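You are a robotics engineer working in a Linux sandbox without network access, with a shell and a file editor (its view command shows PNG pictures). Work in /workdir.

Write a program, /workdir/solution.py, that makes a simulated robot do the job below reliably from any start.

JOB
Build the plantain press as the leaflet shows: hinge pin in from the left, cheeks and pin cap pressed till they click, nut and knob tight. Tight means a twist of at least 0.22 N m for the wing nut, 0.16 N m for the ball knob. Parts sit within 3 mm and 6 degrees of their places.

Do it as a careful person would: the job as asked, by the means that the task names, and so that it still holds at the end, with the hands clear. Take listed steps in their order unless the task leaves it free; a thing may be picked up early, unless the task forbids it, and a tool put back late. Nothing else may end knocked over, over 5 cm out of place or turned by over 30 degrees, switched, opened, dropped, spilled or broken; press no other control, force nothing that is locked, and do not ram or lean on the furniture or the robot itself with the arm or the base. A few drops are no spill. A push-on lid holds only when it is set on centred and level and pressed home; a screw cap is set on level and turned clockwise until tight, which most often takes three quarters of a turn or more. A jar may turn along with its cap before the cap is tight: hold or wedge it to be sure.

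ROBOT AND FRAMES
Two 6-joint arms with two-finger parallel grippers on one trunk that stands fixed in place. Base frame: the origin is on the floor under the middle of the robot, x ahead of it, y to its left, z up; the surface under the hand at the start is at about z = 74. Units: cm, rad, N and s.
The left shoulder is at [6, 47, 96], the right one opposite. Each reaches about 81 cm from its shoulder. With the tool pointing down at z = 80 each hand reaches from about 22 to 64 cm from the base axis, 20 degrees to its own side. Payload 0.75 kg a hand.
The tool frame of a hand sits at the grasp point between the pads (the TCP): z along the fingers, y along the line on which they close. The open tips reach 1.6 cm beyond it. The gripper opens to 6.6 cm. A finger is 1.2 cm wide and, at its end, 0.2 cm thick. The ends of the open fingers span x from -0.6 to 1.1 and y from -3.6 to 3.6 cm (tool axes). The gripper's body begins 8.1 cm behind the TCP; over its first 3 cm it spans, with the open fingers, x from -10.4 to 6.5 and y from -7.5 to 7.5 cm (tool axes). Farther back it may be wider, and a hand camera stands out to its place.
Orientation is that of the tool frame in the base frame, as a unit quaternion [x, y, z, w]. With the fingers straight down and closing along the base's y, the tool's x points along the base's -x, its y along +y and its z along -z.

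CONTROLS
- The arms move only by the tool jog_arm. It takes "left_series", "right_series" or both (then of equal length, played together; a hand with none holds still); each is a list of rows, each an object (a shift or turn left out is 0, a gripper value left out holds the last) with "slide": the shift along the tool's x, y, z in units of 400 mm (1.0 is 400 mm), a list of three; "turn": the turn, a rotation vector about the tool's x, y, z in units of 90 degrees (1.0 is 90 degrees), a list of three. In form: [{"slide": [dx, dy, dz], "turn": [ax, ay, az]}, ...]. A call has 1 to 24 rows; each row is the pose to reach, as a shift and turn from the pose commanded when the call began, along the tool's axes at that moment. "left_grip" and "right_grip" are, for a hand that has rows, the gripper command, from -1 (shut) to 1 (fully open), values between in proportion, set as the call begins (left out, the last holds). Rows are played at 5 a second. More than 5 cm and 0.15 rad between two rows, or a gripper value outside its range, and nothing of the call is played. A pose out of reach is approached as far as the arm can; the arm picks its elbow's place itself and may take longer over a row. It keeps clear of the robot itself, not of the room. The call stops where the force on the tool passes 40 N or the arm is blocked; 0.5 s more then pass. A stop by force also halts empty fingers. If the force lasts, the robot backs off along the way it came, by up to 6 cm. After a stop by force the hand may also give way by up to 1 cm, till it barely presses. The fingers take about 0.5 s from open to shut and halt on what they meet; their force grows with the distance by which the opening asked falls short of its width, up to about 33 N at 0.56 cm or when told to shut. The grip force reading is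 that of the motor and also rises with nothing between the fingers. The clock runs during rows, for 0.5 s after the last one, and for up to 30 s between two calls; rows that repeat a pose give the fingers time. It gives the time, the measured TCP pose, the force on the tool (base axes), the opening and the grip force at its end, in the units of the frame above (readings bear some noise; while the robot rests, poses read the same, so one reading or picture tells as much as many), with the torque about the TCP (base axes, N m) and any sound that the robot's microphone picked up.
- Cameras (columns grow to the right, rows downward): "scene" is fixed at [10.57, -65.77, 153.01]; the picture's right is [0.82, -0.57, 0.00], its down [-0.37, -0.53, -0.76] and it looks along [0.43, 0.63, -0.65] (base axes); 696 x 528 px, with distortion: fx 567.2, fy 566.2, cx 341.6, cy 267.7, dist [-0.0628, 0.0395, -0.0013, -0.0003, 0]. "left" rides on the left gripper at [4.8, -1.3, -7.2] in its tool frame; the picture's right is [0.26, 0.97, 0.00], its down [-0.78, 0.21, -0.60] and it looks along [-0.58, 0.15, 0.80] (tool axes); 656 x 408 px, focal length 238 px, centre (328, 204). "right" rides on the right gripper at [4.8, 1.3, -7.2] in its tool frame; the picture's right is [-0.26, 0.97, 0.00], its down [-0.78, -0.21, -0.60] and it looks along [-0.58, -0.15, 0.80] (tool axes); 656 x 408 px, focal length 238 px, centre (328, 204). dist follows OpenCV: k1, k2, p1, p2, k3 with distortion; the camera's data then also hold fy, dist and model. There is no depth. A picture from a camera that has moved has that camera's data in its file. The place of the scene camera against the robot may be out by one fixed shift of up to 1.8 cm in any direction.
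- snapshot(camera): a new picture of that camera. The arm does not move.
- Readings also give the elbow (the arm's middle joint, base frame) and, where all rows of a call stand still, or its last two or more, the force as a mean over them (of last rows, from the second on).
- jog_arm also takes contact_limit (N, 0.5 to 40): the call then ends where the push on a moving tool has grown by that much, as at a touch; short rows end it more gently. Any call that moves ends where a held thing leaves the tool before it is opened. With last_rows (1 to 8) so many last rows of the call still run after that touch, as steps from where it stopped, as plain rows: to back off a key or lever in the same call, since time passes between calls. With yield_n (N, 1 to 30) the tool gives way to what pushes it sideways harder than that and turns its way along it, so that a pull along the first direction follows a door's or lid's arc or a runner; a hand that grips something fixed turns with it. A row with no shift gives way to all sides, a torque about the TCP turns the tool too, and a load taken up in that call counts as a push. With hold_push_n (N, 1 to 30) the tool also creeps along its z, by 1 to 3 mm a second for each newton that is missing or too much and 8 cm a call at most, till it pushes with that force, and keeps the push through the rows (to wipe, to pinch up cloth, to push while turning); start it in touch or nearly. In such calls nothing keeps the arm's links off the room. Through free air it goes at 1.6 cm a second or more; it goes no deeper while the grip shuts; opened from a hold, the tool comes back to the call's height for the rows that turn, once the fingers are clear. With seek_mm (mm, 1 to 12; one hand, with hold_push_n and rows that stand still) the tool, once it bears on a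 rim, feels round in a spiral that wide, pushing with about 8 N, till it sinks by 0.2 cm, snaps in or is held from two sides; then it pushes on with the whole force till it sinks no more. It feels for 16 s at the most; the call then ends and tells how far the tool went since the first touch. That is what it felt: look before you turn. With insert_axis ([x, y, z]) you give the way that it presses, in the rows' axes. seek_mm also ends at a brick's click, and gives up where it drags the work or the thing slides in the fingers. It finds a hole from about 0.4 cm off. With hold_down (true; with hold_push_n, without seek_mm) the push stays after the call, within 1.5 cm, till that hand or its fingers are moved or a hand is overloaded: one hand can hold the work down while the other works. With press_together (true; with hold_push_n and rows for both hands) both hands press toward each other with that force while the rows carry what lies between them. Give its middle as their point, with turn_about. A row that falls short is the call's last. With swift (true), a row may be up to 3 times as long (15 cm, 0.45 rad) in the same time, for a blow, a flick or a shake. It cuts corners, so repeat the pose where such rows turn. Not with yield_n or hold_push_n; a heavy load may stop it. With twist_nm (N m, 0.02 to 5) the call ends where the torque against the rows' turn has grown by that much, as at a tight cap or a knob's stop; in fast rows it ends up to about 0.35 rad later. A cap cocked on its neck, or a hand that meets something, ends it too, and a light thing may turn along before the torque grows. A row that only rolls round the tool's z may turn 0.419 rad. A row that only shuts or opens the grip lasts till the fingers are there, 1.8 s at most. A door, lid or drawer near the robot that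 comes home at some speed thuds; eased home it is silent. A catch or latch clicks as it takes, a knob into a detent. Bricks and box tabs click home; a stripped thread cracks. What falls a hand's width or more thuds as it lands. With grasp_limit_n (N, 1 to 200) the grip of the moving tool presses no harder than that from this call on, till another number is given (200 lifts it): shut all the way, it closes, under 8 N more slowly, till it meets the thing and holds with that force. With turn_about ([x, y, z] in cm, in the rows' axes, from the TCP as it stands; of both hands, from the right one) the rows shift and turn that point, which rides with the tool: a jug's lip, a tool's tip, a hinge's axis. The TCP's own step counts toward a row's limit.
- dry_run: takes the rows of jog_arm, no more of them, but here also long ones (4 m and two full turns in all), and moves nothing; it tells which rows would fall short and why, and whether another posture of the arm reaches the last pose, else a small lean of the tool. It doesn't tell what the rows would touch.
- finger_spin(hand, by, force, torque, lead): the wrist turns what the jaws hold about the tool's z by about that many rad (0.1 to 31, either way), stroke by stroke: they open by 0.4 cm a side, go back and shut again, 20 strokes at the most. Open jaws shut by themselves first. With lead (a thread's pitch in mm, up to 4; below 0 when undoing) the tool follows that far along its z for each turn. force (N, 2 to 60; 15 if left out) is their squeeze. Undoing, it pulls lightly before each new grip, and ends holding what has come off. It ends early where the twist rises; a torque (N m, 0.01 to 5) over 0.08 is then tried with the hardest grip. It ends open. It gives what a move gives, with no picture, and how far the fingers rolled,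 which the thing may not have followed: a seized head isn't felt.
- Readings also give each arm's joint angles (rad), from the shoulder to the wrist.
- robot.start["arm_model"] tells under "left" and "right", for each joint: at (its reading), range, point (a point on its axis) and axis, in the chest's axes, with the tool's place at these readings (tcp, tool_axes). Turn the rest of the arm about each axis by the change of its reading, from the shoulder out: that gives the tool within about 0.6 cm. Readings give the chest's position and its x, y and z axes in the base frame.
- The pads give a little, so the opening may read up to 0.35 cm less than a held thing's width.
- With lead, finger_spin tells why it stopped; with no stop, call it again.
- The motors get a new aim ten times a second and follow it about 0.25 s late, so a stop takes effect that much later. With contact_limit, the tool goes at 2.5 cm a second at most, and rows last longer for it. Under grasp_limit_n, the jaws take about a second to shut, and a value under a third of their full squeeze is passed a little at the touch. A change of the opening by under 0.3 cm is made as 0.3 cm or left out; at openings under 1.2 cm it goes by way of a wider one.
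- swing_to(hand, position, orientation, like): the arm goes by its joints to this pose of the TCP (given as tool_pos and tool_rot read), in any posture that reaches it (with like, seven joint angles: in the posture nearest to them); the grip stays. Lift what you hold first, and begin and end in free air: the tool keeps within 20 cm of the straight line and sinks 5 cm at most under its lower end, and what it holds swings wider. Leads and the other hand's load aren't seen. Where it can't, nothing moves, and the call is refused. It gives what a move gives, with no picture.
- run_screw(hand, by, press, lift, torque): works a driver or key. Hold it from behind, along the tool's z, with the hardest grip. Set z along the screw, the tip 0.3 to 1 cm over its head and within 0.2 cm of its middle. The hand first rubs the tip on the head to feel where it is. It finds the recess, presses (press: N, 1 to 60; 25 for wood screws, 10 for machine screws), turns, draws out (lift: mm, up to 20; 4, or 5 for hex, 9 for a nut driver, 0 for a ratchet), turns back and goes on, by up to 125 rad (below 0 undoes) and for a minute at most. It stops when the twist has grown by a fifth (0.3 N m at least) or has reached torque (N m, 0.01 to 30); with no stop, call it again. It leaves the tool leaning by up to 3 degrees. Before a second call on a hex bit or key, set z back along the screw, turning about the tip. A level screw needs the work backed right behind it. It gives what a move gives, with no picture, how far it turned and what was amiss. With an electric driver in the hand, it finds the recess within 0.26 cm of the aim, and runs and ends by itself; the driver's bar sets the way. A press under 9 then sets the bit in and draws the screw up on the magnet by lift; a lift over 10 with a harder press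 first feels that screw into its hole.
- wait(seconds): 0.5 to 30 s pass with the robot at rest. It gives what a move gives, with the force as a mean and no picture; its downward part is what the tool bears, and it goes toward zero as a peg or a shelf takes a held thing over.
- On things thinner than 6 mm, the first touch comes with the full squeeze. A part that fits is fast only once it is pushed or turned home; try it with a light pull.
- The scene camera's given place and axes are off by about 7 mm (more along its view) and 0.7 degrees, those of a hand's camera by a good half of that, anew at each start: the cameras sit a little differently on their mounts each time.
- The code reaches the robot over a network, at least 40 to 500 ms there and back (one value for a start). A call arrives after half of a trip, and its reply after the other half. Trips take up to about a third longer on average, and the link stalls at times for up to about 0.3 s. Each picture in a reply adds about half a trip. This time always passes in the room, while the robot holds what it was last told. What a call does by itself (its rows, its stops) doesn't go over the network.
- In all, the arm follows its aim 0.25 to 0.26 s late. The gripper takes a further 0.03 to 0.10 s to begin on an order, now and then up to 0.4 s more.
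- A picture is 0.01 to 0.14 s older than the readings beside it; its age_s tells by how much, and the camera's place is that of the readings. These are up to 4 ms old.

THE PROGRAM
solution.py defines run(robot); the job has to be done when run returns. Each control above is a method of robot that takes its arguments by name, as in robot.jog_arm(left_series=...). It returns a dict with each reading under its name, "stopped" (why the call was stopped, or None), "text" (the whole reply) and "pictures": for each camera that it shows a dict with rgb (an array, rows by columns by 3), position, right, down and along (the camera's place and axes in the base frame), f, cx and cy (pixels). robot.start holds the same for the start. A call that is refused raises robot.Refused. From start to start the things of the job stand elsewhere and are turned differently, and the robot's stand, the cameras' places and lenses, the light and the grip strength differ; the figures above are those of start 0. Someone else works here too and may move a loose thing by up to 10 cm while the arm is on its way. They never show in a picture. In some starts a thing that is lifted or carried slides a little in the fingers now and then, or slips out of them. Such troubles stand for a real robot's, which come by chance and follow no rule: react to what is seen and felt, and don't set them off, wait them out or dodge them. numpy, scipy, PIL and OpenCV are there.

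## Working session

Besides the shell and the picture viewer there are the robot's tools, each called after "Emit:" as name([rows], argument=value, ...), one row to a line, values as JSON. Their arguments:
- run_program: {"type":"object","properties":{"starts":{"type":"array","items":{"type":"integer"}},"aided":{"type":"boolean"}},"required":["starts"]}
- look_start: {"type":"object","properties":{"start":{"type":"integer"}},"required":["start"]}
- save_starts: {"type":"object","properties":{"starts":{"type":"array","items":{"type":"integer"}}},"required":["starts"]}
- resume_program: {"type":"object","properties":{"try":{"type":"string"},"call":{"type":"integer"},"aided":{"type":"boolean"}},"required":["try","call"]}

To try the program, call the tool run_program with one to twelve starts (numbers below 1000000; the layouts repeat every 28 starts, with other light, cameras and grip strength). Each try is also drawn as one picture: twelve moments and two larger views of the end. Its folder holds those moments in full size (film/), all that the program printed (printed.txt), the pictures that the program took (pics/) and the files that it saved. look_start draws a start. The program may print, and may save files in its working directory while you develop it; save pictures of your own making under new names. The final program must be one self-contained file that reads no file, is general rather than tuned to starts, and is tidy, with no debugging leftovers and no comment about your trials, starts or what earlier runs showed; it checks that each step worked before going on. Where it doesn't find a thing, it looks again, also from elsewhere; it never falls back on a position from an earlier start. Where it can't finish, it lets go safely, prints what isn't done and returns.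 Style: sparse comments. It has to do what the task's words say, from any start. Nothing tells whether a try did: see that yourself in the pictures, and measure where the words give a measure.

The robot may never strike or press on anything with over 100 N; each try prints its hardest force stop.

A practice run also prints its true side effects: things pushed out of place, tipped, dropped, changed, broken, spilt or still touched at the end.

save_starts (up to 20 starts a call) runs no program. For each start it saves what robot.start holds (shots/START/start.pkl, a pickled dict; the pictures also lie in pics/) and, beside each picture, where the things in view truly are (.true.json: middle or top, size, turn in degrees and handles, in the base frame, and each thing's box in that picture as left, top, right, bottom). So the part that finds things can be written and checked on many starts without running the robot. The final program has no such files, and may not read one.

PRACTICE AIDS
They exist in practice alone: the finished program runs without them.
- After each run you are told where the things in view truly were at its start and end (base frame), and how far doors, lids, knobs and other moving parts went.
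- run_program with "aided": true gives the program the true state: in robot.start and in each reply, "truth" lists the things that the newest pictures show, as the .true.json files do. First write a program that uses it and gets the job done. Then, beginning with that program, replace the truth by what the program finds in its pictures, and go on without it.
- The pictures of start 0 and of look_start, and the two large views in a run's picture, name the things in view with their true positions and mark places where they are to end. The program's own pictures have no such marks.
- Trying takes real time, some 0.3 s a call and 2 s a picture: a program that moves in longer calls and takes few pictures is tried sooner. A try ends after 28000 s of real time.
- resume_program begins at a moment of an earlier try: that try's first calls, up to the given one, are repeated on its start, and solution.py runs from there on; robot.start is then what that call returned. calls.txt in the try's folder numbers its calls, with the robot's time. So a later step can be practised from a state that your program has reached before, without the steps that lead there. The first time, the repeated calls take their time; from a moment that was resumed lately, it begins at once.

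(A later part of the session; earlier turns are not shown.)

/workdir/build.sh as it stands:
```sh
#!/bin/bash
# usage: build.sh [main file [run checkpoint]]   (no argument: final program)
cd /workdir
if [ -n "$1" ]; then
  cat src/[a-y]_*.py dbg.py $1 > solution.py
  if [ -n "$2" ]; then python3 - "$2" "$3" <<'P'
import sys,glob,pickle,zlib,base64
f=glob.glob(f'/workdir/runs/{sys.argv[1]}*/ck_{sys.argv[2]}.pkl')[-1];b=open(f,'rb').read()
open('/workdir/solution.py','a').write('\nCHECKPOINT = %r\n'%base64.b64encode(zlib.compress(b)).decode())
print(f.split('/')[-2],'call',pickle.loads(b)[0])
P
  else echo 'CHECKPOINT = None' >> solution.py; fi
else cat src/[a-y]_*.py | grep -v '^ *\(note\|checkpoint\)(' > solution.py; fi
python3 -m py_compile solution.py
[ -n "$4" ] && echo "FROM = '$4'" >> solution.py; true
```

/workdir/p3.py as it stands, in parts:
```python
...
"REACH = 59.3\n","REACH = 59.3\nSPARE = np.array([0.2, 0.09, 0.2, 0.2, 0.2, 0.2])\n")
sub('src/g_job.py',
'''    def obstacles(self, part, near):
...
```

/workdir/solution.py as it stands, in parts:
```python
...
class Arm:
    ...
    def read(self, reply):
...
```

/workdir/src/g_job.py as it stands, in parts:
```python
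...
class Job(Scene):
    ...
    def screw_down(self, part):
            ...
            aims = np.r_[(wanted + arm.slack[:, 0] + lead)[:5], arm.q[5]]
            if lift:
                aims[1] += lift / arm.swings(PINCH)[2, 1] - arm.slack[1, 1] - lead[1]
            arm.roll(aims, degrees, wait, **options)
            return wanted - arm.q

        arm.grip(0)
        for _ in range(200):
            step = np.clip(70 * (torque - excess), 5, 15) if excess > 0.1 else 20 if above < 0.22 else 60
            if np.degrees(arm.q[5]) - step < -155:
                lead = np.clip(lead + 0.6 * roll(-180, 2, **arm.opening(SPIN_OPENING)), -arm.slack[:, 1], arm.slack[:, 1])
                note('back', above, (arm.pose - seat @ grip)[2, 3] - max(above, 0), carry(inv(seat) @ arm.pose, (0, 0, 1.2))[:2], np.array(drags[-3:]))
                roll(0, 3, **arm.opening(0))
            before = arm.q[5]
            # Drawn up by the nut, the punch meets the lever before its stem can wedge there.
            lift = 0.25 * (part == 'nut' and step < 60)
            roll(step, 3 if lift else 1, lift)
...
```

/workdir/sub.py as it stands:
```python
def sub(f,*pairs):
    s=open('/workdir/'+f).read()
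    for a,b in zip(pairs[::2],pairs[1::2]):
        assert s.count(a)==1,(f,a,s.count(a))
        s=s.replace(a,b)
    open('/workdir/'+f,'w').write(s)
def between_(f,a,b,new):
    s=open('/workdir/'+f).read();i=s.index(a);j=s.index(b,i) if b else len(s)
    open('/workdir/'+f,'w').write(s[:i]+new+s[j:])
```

View /workdir/runs/079_start99/film.png

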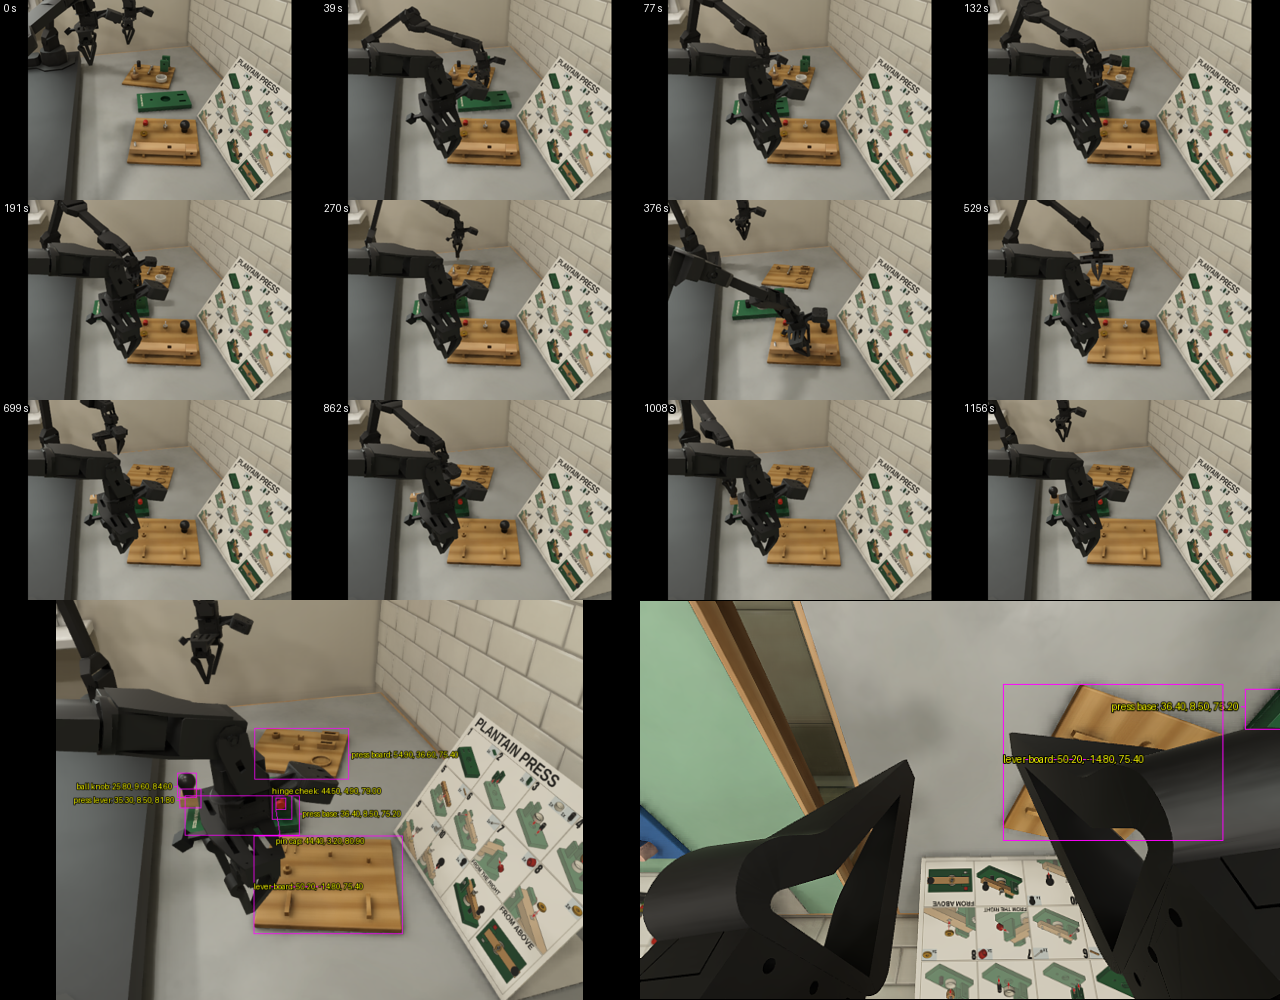

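```bash
cd /workdir && python3 - <<'P'
from sub import *
sub('src/g_job.py',"np.clip(70 * (torque - excess), 5, 15)","np.clip(45 * (torque - excess), 2.5, 15)")
P
cat src/a_geom.py src/c_vision.py
```

```text
"""Builds the plantain press with two arms, guided by the hand cameras.

Every thing is a set of convex solids whose edges are fitted to the pictures. Poses are 4 x 4 matrices, in cm.
"""
from collections import namedtuple

import cv2
import numpy as np
from scipy.spatial import ConvexHull
from scipy.spatial.transform import Rotation

inv = np.linalg.inv
norm = np.linalg.norm


def shift(x=0.0, y=0.0, z=0.0):
    T = np.eye(4)
    T[:3, 3] = x, y, z
    return T


def twist(v):
    T = shift(*v[:3])
    T[:3, :3] = Rotation.from_rotvec(v[3:]).as_matrix()
    return T


def untwist(T):
    return np.r_[T[:3, 3], Rotation.from_matrix(T[:3, :3]).as_rotvec()]


def turn(axis, degrees):
    return twist(np.r_[0, 0, 0, np.radians(degrees) * np.eye(3)['xyz'.index(axis)]])


def frame(x, y, z, origin):
    T = shift(*origin)
    T[:3, :3] = Rotation.from_matrix(np.stack([x, y, z], 1)).as_matrix()
    return T


def flat(x, y, yaw):
    return shift(x, y, TABLE) @ turn('z', yaw)


def between(A, B, s):
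    return A @ twist(s * untwist(inv(A) @ B))


def spreads(lengths, degrees):
    return np.diag(np.r_[np.broadcast_to(lengths, 3), np.radians(np.broadcast_to(degrees, 3))] ** 2)


def moved_spread(spread, T):
    """The covariance of a frame's pose, for a second frame T that is fixed in it."""
    back = T[:3, :3].T
    A = np.block([[back, back @ np.cross(np.eye(3), T[:3, 3]).T], [np.zeros((3, 3)), back]])
    return A @ spread @ A.T


def carry(T, points):
    return np.asarray(points, float) @ T[:3, :3].T + T[:3, 3]


def lattice(n):
    return np.mgrid[-n:n + 1, -n:n + 1, -n:n + 1].reshape(3, -1).T


def heading(T):
    return np.degrees(np.arctan2(T[1, 0] - T[0, 1], T[0, 0] + T[1, 1]))


def angle(T):
    return np.degrees(norm(untwist(T)[3:]))


class Shape:
    """Convex solids, each with its planes, its edges and a colour."""

    def __init__(self, solids=()):
        self.solids = list(solids)

    def __add__(self, other):
        return Shape(self.solids + other.solids)

    def at(self, T):
        back = inv(T)
        return Shape((planes @ back, carry(T, ends), sides, colour) for planes, ends, sides, colour in self.solids)

    def corners(self):
        return np.concatenate([ends.reshape(-1, 3) for _, ends, _, _ in self.solids])


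def solid(points, colour):
    hull = ConvexHull(points)
    _, first, face = np.unique(hull.equations.round(4) + 0.0, axis=0, return_index=True, return_inverse=True)
    ends, sides = [], []
    for i, corners in enumerate(hull.simplices):
        for k, j in enumerate(hull.neighbors[i]):
            if j > i and face[i] != face[j]:
                ends.append(hull.points[np.delete(corners, k)])
                sides.append((face[i], face[j]))
    return Shape([(hull.equations[first], np.array(ends), np.array(sides), colour)])


def box(x, y, z, colour):
    x, y = [(-v / 2, v / 2) if np.isscalar(v) else v for v in (x, y)]
    return solid([(a, b, c) for a in x for b in y for c in z], colour)


def lathe(profile, colour, sides=28):
    a = np.arange(sides) * 2 * np.pi / sides
    grow = 2 / (1 + np.cos(np.pi / sides))
    return solid([(grow * r * np.cos(t), grow * r * np.sin(t), z) for r, z in profile for t in a], colour)


def rod(diameter, z, colour):
    return lathe([(diameter / 2, z[0]), (diameter / 2, z[1])], colour, 28 if diameter > 1.5 else 16)


def ball(diameter, z, colour):
    a = np.linspace(-1.45, 1.45, 13)
    return lathe(zip(diameter / 2 * np.cos(a), z + diameter / 2 * np.sin(a)), colour, 24)


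# Colours: log(red / green), log(blue / green) and log brightness against the table's, with their spreads.
COLOURS = {
    'table': ((0.0, 0.0, -0.25), (0.11, 0.16, 0.6)),
    'green': ((-0.6, -0.42, -0.9), (0.27, 0.24, 0.7)),
    'slot': ((-0.35, -0.35, -1.7), (0.3, 0.3, 0.6)),
    'oak': ((0.3, -0.62, -0.3), (0.12, 0.2, 0.7)),
    'beech': ((0.25, -0.38, -0.1), (0.12, 0.2, 0.6)),
    'bore': ((0.35, -0.45, -1.0), (0.2, 0.3, 0.6)),
    'white': ((0.02, -0.04, 0.15), (0.1, 0.15, 0.35)),
    'hollow': ((0.08, -0.12, -0.7), (0.16, 0.25, 0.8)),
    'steel': ((0.02, -0.06, -0.15), (0.14, 0.25, 0.6)),
    'black': ((0.02, 0.0, -1.6), (0.18, 0.22, 0.42)),
    'red': ((1.1, -0.05, -0.6), (0.35, 0.2, 0.7)),
    'socket': ((0.85, -0.05, -1.5), (0.35, 0.2, 0.5)),
    'brass': ((0.22, -1.0, -0.3), (0.13, 0.25, 0.7)),
}
COLOURS['finger'] = COLOURS['black']
NAMES = list(COLOURS)
MEANS, SPREADS = np.array(list(COLOURS.values())).transpose(1, 0, 2)
TABLE_ID, FINGER_ID = NAMES.index('table'), NAMES.index('finger')
FINE_SLACK = 0.08


def tones(rgb):
    c = np.log(rgb + 8.0)
    return np.stack([c[..., 0] - c[..., 1], c[..., 2] - c[..., 1], np.log(rgb.mean(-1) + 8.0)], -1)


def table_tone(rgb):
    t = tones(cv2.blur(rgb, (5, 5))[::4, ::4].astype(np.float32)).reshape(-1, 3)
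    t = t[(abs(t[:, 0] - 0.05) < 0.22) & (abs(t[:, 1] + 0.08) < 0.26) & (t[:, 2] > 4.2)]
    return np.median(t, 0) if len(t) > 200 else None


class View:
    """One picture. Shapes are given to it in the camera's frame."""

    def __init__(self, picture, grey):
        self.rgb = picture['rgb']
        self.image = cv2.GaussianBlur(self.rgb.astype(np.float32), (0, 0), 0.6)
        self.f = picture['f']
        self.centre = np.array([picture['cx'], picture['cy']]) - 0.5
        self.size = np.array(self.rgb.shape[1::-1])
        self.pose = frame(*[picture[k] for k in ('right', 'down', 'along', 'position')])
        self.grey = grey

    def pixels(self, points):
        return self.f * points[..., :2] / np.maximum(points[..., 2:], 1e-3) + self.centre

    def rays(self, uv):
        return np.concatenate([(uv - self.centre) / self.f, np.ones_like(uv[..., :1])], -1)

    def inside(self, uv, margin=2):
        return ((uv > margin) & (uv < self.size - 1 - margin)).all(-1)

    def sample(self, uv):
        return cv2.remap(self.image, uv.astype(np.float32), None, cv2.INTER_LINEAR, borderMode=cv2.BORDER_REPLICATE)

    def likeness(self, rgb, colour):
        d = (tones(rgb) - self.grey - MEANS[colour]) / SPREADS[colour]
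        return 1 / (1 + ((d ** 2).sum(-1) / 5) ** 3)

    def cast(self, shape, uv):
        """Depth, solid and colour that the model shows at these pixels."""
        rays = self.rays(uv)
        depth, owner = np.full(len(uv), np.inf), np.full(len(uv), -1)
        for i, (planes, ends, _, _) in enumerate(shape.solids):
            points, pick = ends.reshape(-1, 3), np.arange(len(uv))
            if points[:, 2].min() > 0.1:
                seen = self.pixels(points)
                pick = pick[((uv >= seen.min(0)) & (uv <= seen.max(0))).all(1)]
            slope = rays[pick] @ planes[:, :3].T + 1e-12
            t = -planes[:, 3] / slope
            near, far = np.where(slope < 0, t, 0).max(1), np.where(slope > 0, t, np.inf).min(1)
            hit = (near < far) & (near > 0) & (near < depth[pick])
            depth[pick[hit]], owner[pick[hit]] = near[hit], i
        return depth, owner, np.array([NAMES.index(s[3]) for s in shape.solids] + [TABLE_ID])[owner]

    def edges(self, shape, others, step):
        """Points on the shape's visible edges, their normals in the picture and the colours on either side."""
        lines, owners = [], []
        for i, (planes, ends, sides, _) in enumerate(shape.solids):
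            front = (planes[:, 3] > 0)[sides]
            sharp = (planes[sides[:, 0], :3] * planes[sides[:, 1], :3]).sum(1) < 0.6
            lines.append(ends[(front[:, 0] != front[:, 1]) | (front[:, 0] & sharp)])
            owners.append(np.full(len(lines[-1]), i))
        lines, owners = np.concatenate(lines), np.concatenate(owners)
        keep = lines[:, :, 2].max(1) > 1.6
        a, b, owners = lines[keep, 0], lines[keep, 1], owners[keep]
        for p, q in ((a, b), (b, a)):
            cut = p[:, 2] < 1.5
            p[cut] += (q - p)[cut] * ((1.5 - p[cut, 2]) / (q - p)[cut, 2])[:, None]
        along = self.pixels(b) - self.pixels(a)
        length = norm(along, axis=1) + 1e-9
        marks = np.arange(step / 2, length.sum(), step)
        line = np.searchsorted(np.cumsum(length), marks)
        s = 1 - (np.cumsum(length)[line] - marks) / length[line]
        s = s * a[line, 2] / (s * a[line, 2] + (1 - s) * b[line, 2])
        points = a[line] + s[:, None] * (b - a)[line]
        keep = self.inside(self.pixels(points), 4)
        points, line = points[keep], line[keep]
        normal = (along / length[:, None])[line] @ [[0, 1], [-1, 0]]
        uv, whole = self.pixels(points), shape + others
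        depth, owner, colour = [v.reshape(2, -1) for v in self.cast(whole, np.r_[uv - normal, uv + normal])]
        own = owner == owners[line]
        hidden = self.cast(whole, uv)[0] < points[:, 2] - 0.06
        keep = own.any(0) & ~hidden & ~(~own & (depth < points[:, 2] - 0.6)).any(0)
        if shape.solids[0][3] != 'finger':
            keep &= (self.cast(others, np.r_[uv - 3 * normal, uv + 3 * normal])[2] != FINGER_ID).reshape(2, -1).all(0)
        keep &= (colour != FINGER_ID).any(0)
        return points[keep], normal[keep], colour[:, keep]

    def profile(self, uv, normal, colour, reach):
        """How well each place along each normal looks like the edge that is expected there."""
        t = np.arange(-reach - 3, reach + 3.1, 0.5)
        line = uv[:, None] + t[:, None] * normal[:, None]
        side = (normal @ [[0, 1.2], [-1.2, 0]])[:, None]
        rgb = (self.sample(line) + self.sample(line + side) + self.sample(line - side)) / 3
        before, after = rgb[:, 2:-10], rgb[:, 10:-2]
        slope = norm(rgb[:, 2:] - rgb[:, :-2], axis=-1)
        low, mid, high = slope[:, 4:-6], slope[:, 5:-5], slope[:, 6:-4]
        place = t[6:-6] + 0.25 * np.clip((high - low) / (2 * mid - low - high + 1e-6), -1, 1)
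        contrast = norm(np.log((after + 12) / (before + 12)), axis=-1)
        score = ((mid >= low) & (mid > high)) * contrast ** 3 / (contrast ** 3 + 0.2 ** 3)
        first, second = colour[0][:, None], colour[1][:, None]
        beyond = [np.maximum(self.likeness(c, k), 0.25 * (k == TABLE_ID)) for c, k in ((before, first), (after, second))]
        expected = ((MEANS[second] - MEANS[first]) * (tones(after) - tones(before)) * [3, 3, 1]).sum(-1)
        score *= beyond[0] * beyond[1] * np.where(first == second, 0.4, np.where(expected > 0, 1, 0.2))
        return place, score * self.inside(line[:, 6:-6])

    def fit(self, shape, prior, spread, others, reach, start=None, step=4, fewest=8):
        """Moves the shape's pose until its edges match. spread is the covariance of the prior, in the shape's
        own axes. Returns the pose, the share of the edges that were found and the covariance."""
        pose, weight = prior if start is None else start, inv(spread)
        for wide, narrow in ((reach, max(reach / 5, 1.5)), (max(reach / 3, 3), 1.2), (2.5, 0.7)):
            points, normal, colour = self.edges(shape.at(pose), others, step)
            if len(points) < 8:
                return prior, 0.0, spread
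            place, score = self.profile(self.pixels(points), normal, colour, int(1.3 * wide) + 1)
            pull = self.f / points[:, 2:] * np.c_[normal, -(normal * points[:, :2]).sum(1) / points[:, 2]]
            pull = pull @ pose[:3, :3]
            jacobian = np.c_[pull, np.cross(carry(inv(pose), points), pull)]
            offset, move = untwist(inv(prior) @ pose), np.zeros(6)
            for sigma in np.geomspace(wide / 1.5, narrow, 10):
                w = score * np.exp(-0.5 * ((place - (jacobian @ move)[:, None]) / sigma) ** 2)
                total = w.sum(1) + 1e-9
                trust = total / (total + 0.15) / max(0.5 * sigma, 1.0) ** 2 * step / 8
                info = jacobian.T @ (jacobian * trust[:, None]) + weight
                move = np.linalg.solve(info, jacobian.T @ (trust * (w * place).sum(1) / total) - weight @ offset)
            pose = pose @ twist(move)
        plain = colour[0] != colour[1]
        return pose, (total[plain] > 0.1).sum() / max(plain.sum(), fewest), inv(info)

    def candidates(self, camera, shape, others, yaws, count):
        """Likely places of a thing that lies on the table, from a plan view of its first solid's colour."""
        cell, corner = 0.4, np.array([15.0, -45.0])
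        body = Shape(shape.solids[:1]).corners()
        plan = corner + cell * np.stack(np.meshgrid(np.arange(190), np.arange(270), indexing='ij'), -1)
        points = carry(inv(camera), np.dstack([plan, np.full(plan.shape[:2], TABLE + 0.75 * body[:, 2].max())]))
        uv = self.pixels(points)
        seen = self.inside(uv) & (points[..., 2] > 3)
        seen[seen] = self.cast(others, uv[seen])[2] != FINGER_ID
        match = self.likeness(self.sample(uv), NAMES.index(shape.solids[0][3]))
        match = np.where(seen, 2 * match - 1, 0).astype(np.float32)
        half, found = int(norm(body[:, :2], axis=1).max() / cell) + 6, []
        for yaw in yaws:
            outline = cv2.convexHull((carry(turn('z', yaw), body)[:, 1::-1] / cell + half).round().astype(np.int32))
            inner = cv2.fillConvexPoly(np.zeros((2 * half + 1,) * 2, np.float32), outline, 1)
            rim = cv2.dilate(inner, np.ones((7, 7))) - inner
            score = cv2.filter2D(match, -1, inner / inner.sum() - 0.5 * rim / rim.sum(), borderType=cv2.BORDER_CONSTANT)
            peaks = (score == cv2.dilate(score, np.ones((half, half)))) & (score > 0.3)
            found += [(s, *xy, yaw) for s, xy in zip(score[peaks], plan[peaks])]
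        best = []
        for _, x, y, yaw in sorted(found, reverse=True):
            if len(best) < count and all(np.hypot(x - a, y - b) > half * cell / 2 for a, b, _ in best):
                best.append((x, y, yaw))
        return best


class Scan:
    """A picture made ready for the search for a stray part: how much each pixel looks like an edge
    of each direction and of each of the part's colours. Edges of known things count for nothing."""

    def __init__(self, view, camera, shape, others, point):
        self.view, self.camera, self.shape, self.others = view, camera, shape, others
        self.girth = 2 * np.sort(np.ptp(shape.corners(), axis=0))[1:].sum()
        self.cell = np.clip(self.girth / 60, 0.25, 0.8)
        uv = np.mgrid[2:view.size[1] + 2:4, 2:view.size[0] + 2:4][::-1].transpose(1, 2, 0)
        depth, _, colour = view.cast(others, uv.reshape(-1, 2))
        self.front = (depth + np.where(colour == NAMES.index('oak'), 1.0, 0.3)).reshape(uv.shape[:2])
        colours = sorted({NAMES.index(s[3]) for s in shape.solids})
        self.layer = np.array([colours.index(c) + 1 if c in colours else 0 for c in range(len(NAMES))])
        likes = [view.likeness(view.image, c).astype(np.float32) for c in colours]
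        gx, gy = (cv2.Sobel(np.log(view.image + 12), -1, *order) / 3 for order in ((1, 0), (0, 1)))
        points, normals, _ = view.edges(others, Shape(), 1.5)
        cues = []
        for x, y in [(np.cos(a), np.sin(a)) for a in np.arange(16, dtype=np.float32) * np.pi / 8]:
            along, across = ((x * gx + y * gy) ** 2).sum(-1), ((x * gy - y * gx) ** 2).sum(-1)
            known = np.zeros_like(along)
            known[tuple(view.pixels(points[abs(normals @ (x, y)) > 0.9]).round().astype(int).T[::-1])] = 0.7
            edge = np.minimum(along / (along + 5 * across + 0.16 ** 2), 1 - cv2.dilate(known, np.ones((7, 7))))
            behind = [cv2.warpAffine(like, np.array([[1, 0, 2 * x], [0, 1, 2 * y]]), edge.shape[::-1]) for like in likes]
            cues.append([(255 * edge * like).astype(np.uint8) for like in [1] + behind])
        self.cues = {}
        for slack in (self.cell, FINE_SLACK):
            kernel = np.ones((2 * int(min(slack * view.f / carry(inv(camera), point)[2], 6)) + 1,) * 2)
            self.cues[slack] = np.array([[cv2.dilate(cue, kernel) for cue in row] for row in cues])

    def score(self, pose, shifts, slack):
        """How much of the part shows at this pose, moved by each of the shifts; its edges may be off by slack."""
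        view, pose = self.view, inv(self.camera) @ pose
        scale = view.f / max(pose[2, 3], 5)
        step = max(2 * slack * scale, 2)
        points, normal, colour = view.edges(self.shape.at(pose), Shape(), step)
        apart, (first, second) = view.pixels(points) - view.pixels(points)[:, None], self.layer[colour]
        across = (apart * normal).sum(-1)
        twins = (abs(across) < 1.5 + 0.6 * step) & ((apart ** 2).sum(-1) - across ** 2 < 0.3 * step ** 2)
        weight = (1 + (first != second) * (first * second > 0)) / (twins & (abs(normal @ normal.T) > 0.9)).sum(0)
        way = np.round(np.arctan2(normal[:, 1], normal[:, 0]) * 8 / np.pi).astype(int)
        points = points + (shifts @ self.camera[:3, :3])[:, None]
        uv, cues = view.pixels(points), self.cues[slack]
        u, v = np.clip(uv + 0.5, 0, view.size - 1).astype(int).transpose(2, 0, 1)
        gain = np.minimum(cues[way % 16, first, v, u], cues[(way + 8) % 16, second, v, u]) / 255 - np.where(first == second, 0.1, 0.3)
        seen = view.inside(uv) & (points[..., 2] < self.front[v // 4, u // 4])
        return (seen * gain) @ weight * step / scale / self.girth


def best_first(tries):
    return sorted(tries, key=lambda t: -t[0])


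def rank(scans, poses, shifts):
    """Each pose at the shift where it shows best, with its score."""
    scores = [np.mean([scan.score(pose, shifts, scan.cell) for scan in scans], 0) for pose in poses]
    return best_first((score.max(), shift(*shifts[score.argmax()]) @ pose) for score, pose in zip(scores, poses))


def refine(scans, pose):
    """Fits a part to several pictures in turn; returns its score and its pose."""
    spread, scores = spreads(scans[0].cell, 8), []
    for scan in 2 * scans:
        pose, share, left = scan.view.fit(scan.shape, inv(scan.camera) @ pose, spread, scan.others, 8, step=2, fewest=40)
        pose, spread = scan.camera @ pose, left + spreads(0.12, 1.5)
        scores.append(scan.score(pose, np.zeros((1, 3)), FINE_SLACK)[0] + 0.4 * (share - 0.8))
    return np.mean(scores[len(scans):]), pose
```

```bash
cd /workdir && cat src/e_scene.py src/f_plan.py
```

```text
class Scene:
    """Where things are. A Kalman filter holds both arms' offsets and the places of the base and the boards."""

    def __init__(self, robot):
        self.robot = robot
        self.left, self.right = Arm(robot, 'left'), Arm(robot, 'right')
        self.state = np.zeros(18 + 3 * len(HOLDERS))
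        self.left.fix, self.right.fix = self.state[:9], self.state[9:18]
        arm = np.r_[np.radians([1.2, 0.7, 0.7, 3.5, 2.5, 2.5]), 0.4, 0.4, 0.3]
        self.doubt = np.diag(np.r_[arm, arm, np.ones(3 * len(HOLDERS))] ** 2)
        self.found, self.home, self.strayed, self.lost = set(), set(), set(), {}
        self.sits = {part: (board, shift(*place)) for part, (board, place, _) in PARTS.items()}

    def other(self, arm):
        return self.left if arm is self.right else self.right

    def slots(self, holder):
        return 18 + 3 * HOLDERS.index(holder) + np.arange(3)

    def pose(self, holder):
        return flat(*self.state[self.slots(holder)])

    def unsure(self, holder, length, degrees):
        i = self.slots(holder)
        self.doubt[i, i] += np.array([length, length, degrees]) ** 2

    def whereabouts(self, part):
        holder, seat = self.sits[part]
        return self.pose(holder) @ seat

    def load(self, holder):
        return [part for part, (on, _) in self.sits.items() if on == holder]

    def shape(self, holder, without=()):
        parts = [SHAPES[part].at(self.sits[part][1]) for part in self.load(holder) if part not in without]
        return sum(parts, Shape() if holder in without else SHAPES[holder])

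    def snap(self, arm):
        picture = self.robot.snapshot(camera=arm.side)['pictures'][arm.side]
        return View(picture, arm.grey)

    def things(self, without=()):
        return sum((self.shape(h, without).at(self.pose(h)) for h in self.found), Shape())

    def surroundings(self, arm, without=()):
        """What the hand's camera should see, in its own frame."""
        near, other = fingers(arm.width), self.other(arm)
        if norm((other.pose - arm.pose)[:3, 3]) < 25:
            near += fingers(other.width).at(inv(arm.pose) @ other.pose)
        if arm.held and arm.held not in without:
            near += SHAPES[arm.held].at(arm.in_hand)
        return near.at(inv(arm.mount)) + self.things(without).at(inv(arm.pose @ arm.mount))

    def calibrate(self, arm):
        """Finds the camera's place on the hand from the outline of the fingers."""
        given, fits = inv(arm.mount), []
        for opening in (2.5, 4.5, 3.5, 5.5, 3.0, 4.0):
            arm.grip(opening)
            view = self.snap(arm)
            view.grey = arm.grey = table_tone(view.rgb)
            blades, knuckles, roots = (fingers(arm.width, (piece,)) for piece in range(3))
            tries = []
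            for depth in np.arange(-1.5, 1.6, 0.5):
                pose = view.fit(blades, given @ shift(z=depth), spreads((0.5, 0.5, 0.05), 0.2), Shape(), 32)[0]
                tries.append(view.fit(blades + knuckles, given, spreads(0.6, 0.3), roots.at(pose), 16, pose))
            pose = max(tries, key=lambda t: t[1])[0]
            pose, share, _ = view.fit(blades + knuckles, given, spreads(0.6, 0.3), roots.at(pose), 6, pose)
            note('calibrate', share, dg(inv(given) @ pose))
            for other in fits:
                if share > 0.9 - 0.05 * len(fits) and norm(untwist(inv(other) @ pose)[:3]) < 0.08:
                    arm.mount = inv(between(other, pose, 0.5))
                    return
            fits.append(pose)
        raise Trouble(f'the {arm.side} camera does not show its fingers clearly')

    def match(self, arm, view, holder, place, extra, reach, loose=()):
        """Fits a holder that is expected at place. Returns the share of its edges found
        and a function that enters the result in the filter."""
        slots = np.r_[np.arange(9) + 9 * (arm is self.right), self.slots(holder)]

        def predict(v):
            return inv(arm.true_pose(arm.q, v[:9]) @ twist(v[12:]) @ arm.mount) @ flat(*v[9:12])

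        values = np.r_[arm.fix, place, np.zeros(6)]
        prior = predict(values)
        slopes = np.stack([untwist(inv(prior) @ predict(values + 1e-4 * e)) / 1e-4 for e in np.eye(18)], 1)
        H = np.zeros((6, len(self.state)))
        H[:, slots] = slopes[:, :12]
        doubt = self.doubt.copy()
        doubt[slots[9:], slots[9:]] += np.array([extra[0], extra[0], extra[1]]) ** 2
        spread = H @ doubt @ H.T + slopes[:, 12:] @ spreads(0.08, 0.3) @ slopes[:, 12:].T
        others = self.surroundings(arm, [thing for thing in [holder] + self.load(holder) if thing not in loose])
        pose, share, left = view.fit(self.shape(holder, loose), prior, spread, others, reach, fewest=2 * reach + 10 * extra[0])

        def accept():
            gain = doubt @ H.T @ inv(spread)
            self.state[slots[9:]] = place
            self.state += gain @ untwist(inv(prior) @ pose)
            self.doubt = doubt - gain @ (spread - left) @ gain.T
            self.found.add(holder)
            return arm.pose @ arm.mount @ pose

        return share, accept

    def search(self, arm, view, holder):
        shape, tries = self.shape(holder), []
        yaws, turns = (range(-90, 90, 4), (0,)) if holder == 'base' else (range(-45, 45, 4), (0, 90, 180, 270))
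        for x, y, yaw in view.candidates(arm.pose @ arm.mount, shape, fingers(arm.width).at(inv(arm.mount)), yaws, 3):
            if any((norm(self.state[self.slots(h)[:2]] - (x, y)) < 14) != (h == holder) for h in self.found):
                continue
            for more in turns:
                share, accept = self.match(arm, view, holder, (x, y, yaw + more), (3, 6), 16)
                tries.append((share - 0.02 * (more > 0), accept))
        share, accept = max(tries, key=lambda t: t[0], default=(0, None))
        note('search', holder, share)
        return (share - 0.1, accept) if share > 0.7 else (0, None)

    def look(self, arm, holder, view=None, loose=()):
        """The holder's pose as this hand sees it now, or None. Loose parts on it don't count."""
        view, tries = view or self.snap(arm), []
        if holder in self.found:
            for extra, reach, enough in (((0.1, 0.4), 10, 0.6), ((1.0, 4), 30, 0.85)):
                share, accept = self.match(arm, view, holder, self.state[self.slots(holder)].copy(), extra, reach, loose)
                note('look', holder, share)
                if share > enough:
                    return accept()
                tries.append((share + 0.1 * (not tries) * (share > 0.4), accept))
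        share, accept = max(tries + [self.search(arm, view, holder)], key=lambda t: t[0])
        return accept() if share > 0.45 else None

    def sight(self, arm, view, part, prior, spread, reach=8, fewest=8):
        """Fits one part near the pose prior. Returns its pose and the share of its edges found."""
        camera, others = arm.pose @ arm.mount, self.surroundings(arm, [part])
        pose, share, _ = view.fit(SHAPES[part], inv(camera) @ prior, spread, others, reach, step=2, fewest=fewest)
        return camera @ pose, share

    def nearest(self, point):
        return min(self.found, key=lambda holder: norm((point - self.pose(holder)[:3, 3])[:2]))

    def floor(self, xy):
        """Height of the table, board or base at these places."""
        heights = np.full(len(xy), TABLE)
        for holder in self.found:
            inside = abs(carry(inv(self.pose(holder)), np.c_[xy, heights])[:, :2]) < SHAPES[holder].corners()[:, :2].max(0)
            heights[inside.all(1)] = TABLE + (2.4 if holder == 'base' else 1.2)
        return heights

    def spots(self, scans, part, centre, radius, guesses):
        """Likely poses of a stray part, at the guesses or anywhere round centre, with their scores."""
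        cell, view, rests = scans[0].cell, scans[0].view, attitudes(part, 30)
        xy = np.mgrid[-radius:radius:cell, -radius:radius:cell].reshape(2, -1).T + centre[:2]
        places = np.c_[xy, self.floor(xy)]
        if 'lever' in self.home:
            places = np.r_[places, carry(self.whereabouts('lever'), np.mgrid[-13:9:cell, -1.5:1.6:cell, 2.2:3].reshape(3, -1).T)]
        reach = np.minimum(*[norm((places - arm.points[1])[:, :2], axis=1) for arm in (self.left, self.right)])
        places = places[view.inside(view.pixels(carry(inv(scans[0].camera), places))) & (places[:, 0] > TRUNK_FRONT) & (reach < 71)]
        found = [(score + 0.1, pose) for score, pose in rank(scans, guesses, cell * lattice(2))]
        for patch in np.unique(places // 8, axis=0):
            near = places[(places // 8 == patch).all(1)]
            found.append(rank(scans, [shift(*near.mean(0)) @ rest for rest in rests], near - near.mean(0))[0])
        return best_first(found)

    def study(self, scans, part, centre, guesses):
        """The score and pose of a stray part that close pictures show near centre. It may lean any way, but seldom does."""
        def likely(score, pose):
            axis = pose[:3, 1 if part in ('pin', 'cap') else 2]
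            return score - 0.3 * abs(axis[2]) * norm(axis[:2]), pose

        centre, picks = middle(part, self.spots(scans, part, centre, 4, guesses)[0][1]), []
        poses = [shift(*centre - middle(part, rest)) @ rest for rest in attitudes(part, 18)]
        for _, pose in best_first(likely(*t) for t in rank(scans, poses, scans[0].cell * lattice(4))):
            if len(picks) < 10 and all(angle(inv(pose) @ pick) > 25 for pick in picks):
                picks.append(pose)
        fits = [refine(scans, pose) for pose in guesses if norm(middle(part, pose) - centre) < 2]
        fits = [(score + 0.06, pose) for score, pose in fits] + [refine(scans, pose) for pose in picks]
        note('study', *['%.2f %s' % (s, T[:3, 1 if part in ('pin', 'cap') else 2].round(1)) for s, T in fits[:6]])
        score, pose = best_first(likely(*t) for t in fits)[0]
        gap = carry(pose, SHAPES[part].corners())[:, 2].min() - self.floor(centre[None, :2])[0]
        return score, shift(z=-gap * (abs(gap) < 0.4)) @ pose


PINCH = np.array([0.33, 0.0, 1.2])
FINGERTIP = np.array([0.34, 0.0, 1.52])
DOWNWARD = np.array([0.0, 0.0, -1.0])
REACH = 59.3
SPARE = np.array([0.2, 0.09, 0.2, 0.2, 0.2, 0.2])
SAFE_HEIGHT = TABLE + 19
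ROOM = box((0, TRUNK_FRONT), 150, (TABLE, TABLE + 9), 'black') + box((0, 95), (76, 90), (TABLE, TABLE + 60), 'white')


def outline(shape, count=5):
    ends = np.concatenate([s[1] for s in shape.solids])
    return np.concatenate([ends[:, 0] + s * (ends[:, 1] - ends[:, 0]) for s in np.linspace(0, 1, count)])


def skin(*spans):
    """Points all over the faces of a box."""
    points = np.stack(np.meshgrid(*[np.linspace(a, b, int((b - a) / 1.6) + 2) for a, b in spans]), -1).reshape(-1, 3)
    return points[(points[..., None] == spans).any((1, 2))]


def gripper(arm, width):
    """Points on the outside of the hand, in the tool's frame."""
    return np.r_[outline(fingers(width, (0,)), 8), outline(fingers(width, (2,)), 3),
                 skin((-3, 3), (-7.5, 7.5), (-11, -8.1)), skin((-10.4, -3), (-2.5, 2.5), (-15, -8.4)),
                 carry(arm.mount, skin((-1.6, 1.6), (-1.6, 1.6), (-2.8, 0.1)))]


def distance(points, shape):
    """Roughly how far the points stay from the shape, 3 cm at most."""
    return min([(points @ s[0][:, :3].T + s[0][:, 3]).max(1).min() for s in shape.solids] + [3.0])


def pulled_in(arm, goal):
    toward = (arm.points[1] - carry(goal, [0, 0, -20])) * [1, 1, 0]
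    while arm.stretch(goal) > REACH - 0.5:
        goal = shift(*0.3 * toward / norm(toward)) @ goal
    return goal


def within_reach(arm, poses):
    return next((T for T in poses if arm.stretch(shift(z=2) @ T) < REACH - 0.7), poses[-1])


def raised(arm, pose):
    return pulled_in(arm, shift(z=max(SAFE_HEIGHT - pose[2, 3], 0)) @ pose)


def waypoints(arm, start, end):
    """Poses on the straight way from start to end, turned the way round that the wrist's joints allow."""
    first, last, poses = arm.posture(start), arm.posture(end), []
    count = int(abs(last - first)[3:].max() / 0.9) + 1
    for s in np.arange(1, count) / count:
        pose = arm.forward(first + s * (last - first))[0]
        pose[:3, 3] = (start + s * (end - start))[:3, 3]
        poses.append(pulled_in(arm, pose))
    return [start, *poses, end]


def askew(arm, point, direction):
    """How far a direction at this point is off the line from the shoulder, as a cost."""
    return (np.degrees(np.angle(complex(*direction[:2]) / complex(*(point - arm.points[1])[:2]))) / 70) ** 2


def strain(arm, goal, points, obstacles):
    """How awkward it is to come down to this pose and to leave it upward."""
    stretch = max(arm.stretch(goal), arm.stretch(shift(z=3.5) @ goal))
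    if stretch > REACH:
        return 100 + stretch
    points = carry(goal, points)
    room = min(distance(np.r_[points, points + [0, 0, 2], points + [0, 0, 5]], obstacles),
               points[:, 2].min() - TABLE + 0.5)
    q, (low, high) = np.array([arm.posture(goal), arm.posture(shift(z=12) @ goal)]), arm.limits.T
    margin = min(((q - low) / SPARE).min(), ((high - q) / SPARE).min(), (np.pi - abs(q[1] - q[0]).max()) / 1.2)
    snags = sum(norm((goal - T)[:3, 3]) < 5 and angle(inv(T) @ goal) < 18 for T in arm.snags)
    return (40 * snags + 0.25 * max(stretch - 55, 0) ** 2 + 6 * max(1.2 - room, 0) ** 2 + 100 * max(0.1 - room, 0)
            + askew(arm, goal[:3, 3], -goal[:3, 0]) + 60 * max(1 - margin, 0) + 40 * max(0.3 - q[0, 4], 0))


def grip_pose(point, yaw=0.0, tilt=0.0, roll=0.0):
    return shift(*point) @ turn('z', yaw) @ turn('x', roll) @ hand(0, 0, 0, 0, tilt) @ shift(*-PINCH)
```

```bash
cd /workdir && ./build.sh && cat > lint.py <<'P'
import ast,sys,collections,builtins
src=open('solution.py').read();t=ast.parse(src)
loads=collections.Counter(n.id for n in ast.walk(t) if isinstance(n,ast.Name) and isinstance(n.ctx,ast.Load))
attrs=collections.Counter(n.attr for n in ast.walk(t) if isinstance(n,ast.Attribute) and isinstance(n.ctx,ast.Load))
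defined=set(dir(builtins))
for n in ast.walk(t):
    if isinstance(n,(ast.FunctionDef,ast.ClassDef)):
        defined.add(n.name)
        if not loads[n.name] and not attrs[n.name] and n.name not in('run',) and not n.name.startswith('__'): print('unused def',n.name)
    if isinstance(n,ast.Name) and isinstance(n.ctx,ast.Store): defined.add(n.id)
    if isinstance(n,ast.arg): defined.add(n.arg)
    if isinstance(n,ast.alias): defined.add(n.asname or n.name)
    if isinstance(n,ast.ExceptHandler) and n.name: defined.add(n.name)
    if isinstance(n,ast.Attribute) and isinstance(n.ctx,ast.Store) and not attrs[n.attr]: print('unused attr',n.attr)
print('undefined',[k for k in loads if k not in defined])
for n in t.body:
    if isinstance(n,ast.Assign):
        for m in ast.walk(n):
            if isinstance(m,ast.Name) and isinstance(m.ctx,ast.Store) and not loads[m.id]: print('unused global',m.id)
calls=[c for c in ast.walk(t) if isinstance(c,ast.Call)]
for f in ast.walk(t):
    if isinstance(f,ast.FunctionDef):
        L={n.id for n in ast.walk(f) if isinstance(n,ast.Name) and isinstance(n.ctx,ast.Load)}
        S={n.id for n in ast.walk(f) if isinstance(n,ast.Name) and isinstance(n.ctx,ast.Store)}|{a.arg for a in f.args.args}
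        u=[s for s in S-L if s not in('_','self')]
        if u: print('unused in',f.name,u)
        names=[a.arg for a in f.args.args if a.arg!='self'];nd=len(f.args.defaults)
        mine=[c for c in calls if getattr(c.func,'id',getattr(c.func,'attr',None))==f.name]
        for i,a in enumerate(names):
            if i>=len(names)-nd and mine and not any(len(c.args)>i or any(isinstance(x,ast.Starred) for x in c.args) or any(k.arg==a for k in c.keywords) for c in mine): print('default never given',f.name,a)
print(len(src.splitlines()),'lines; longest',max(map(len,src.splitlines())))
P
python3 lint.py; grep -n "#" solution.py; grep -n "print\|open(\|pickle\|truth" solution.py; grep -n -A8 "def plan_grip" solution.py; awk 'length>130' solution.py | wc -l
```

```text
unused attr force
undefined []
default never given grip_pose roll
default never given sight fewest
unused in put_down ['cost']
1769 lines; longest 134
182:# Part: its board, its place on that board, its place on the base.
196:# Part: the part that it goes onto, and where on that one.
220:# Colours: log(red / green), log(blue / green) and log brightness against the table's, with their spreads.
959:# How far a held part may have sunk, and by how much it may have swivelled.
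966:# Part: hand, point to pinch, width there, heading of the hand, turns that leave it alike, the way it goes in,
967:# how far from its seat it is let go, and the rims on that way: how far from the seat each is met, and by which point.
983:# The share of its edges that a part must show, where that differs from the others'.
985:# Where a part that has fallen over is pinched, if not at its usual point.
987:# Hand: the face on the hinge's axis that it pushes, and its heading, lean, opening and pushing point for that.
991:# Where to try next when a part misses its hole: along the camera's line of sight, and across it.
1403:            # Downward, the shoulder alone makes the last move, for joints that stick don't keep in step.
1596:            # Drawn up by the nut, the punch meets the lever before its stem can wedge there.
1702:        # Only the fingers can set the punch's stem square to the lever.
1000:def footprint_gap(place, others):
1055:            gaps = [footprint_gap((x + s * dx, y + dy, yaw), boards) for s in (1, 1.7)]
1747:                print(f'Trouble: {trouble}')
1767:        print('Not done:', ', '.join(name for name, _, _ in steps))
1769:        print('Not done: squaring the punch' if job.wedged else 'The press is built.')
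1127:    def plan_grip(self, arm, part, place):
1128-        """The hand's pose on the part that suits both picking and placing, and the strain of picking it so."""
1129-        how, pose, options = HANDLING[part], self.whereabouts(part), []
1130-        for tilt in range(0 if how.way is DOWNWARD else 16, 45, 4):
1131-            grip = self.above_floor(pose, grip_pose(how.point, how.yaw, tilt))
1132-            first, T = self.best_turn(arm, part, pose, grip, min(how.width + 1.6, FULL_OPENING), how.turns)
1133-            second, _ = self.best_turn(arm, part, place, grip, how.width + 0.8, ROUND if part == 'nut' else how.turns)
1134-            options.append((first + second + (tilt / 30) ** 2, T @ grip, first, tilt, second))
1135-        best = min(options, key=lambda t: t[0])
4
```

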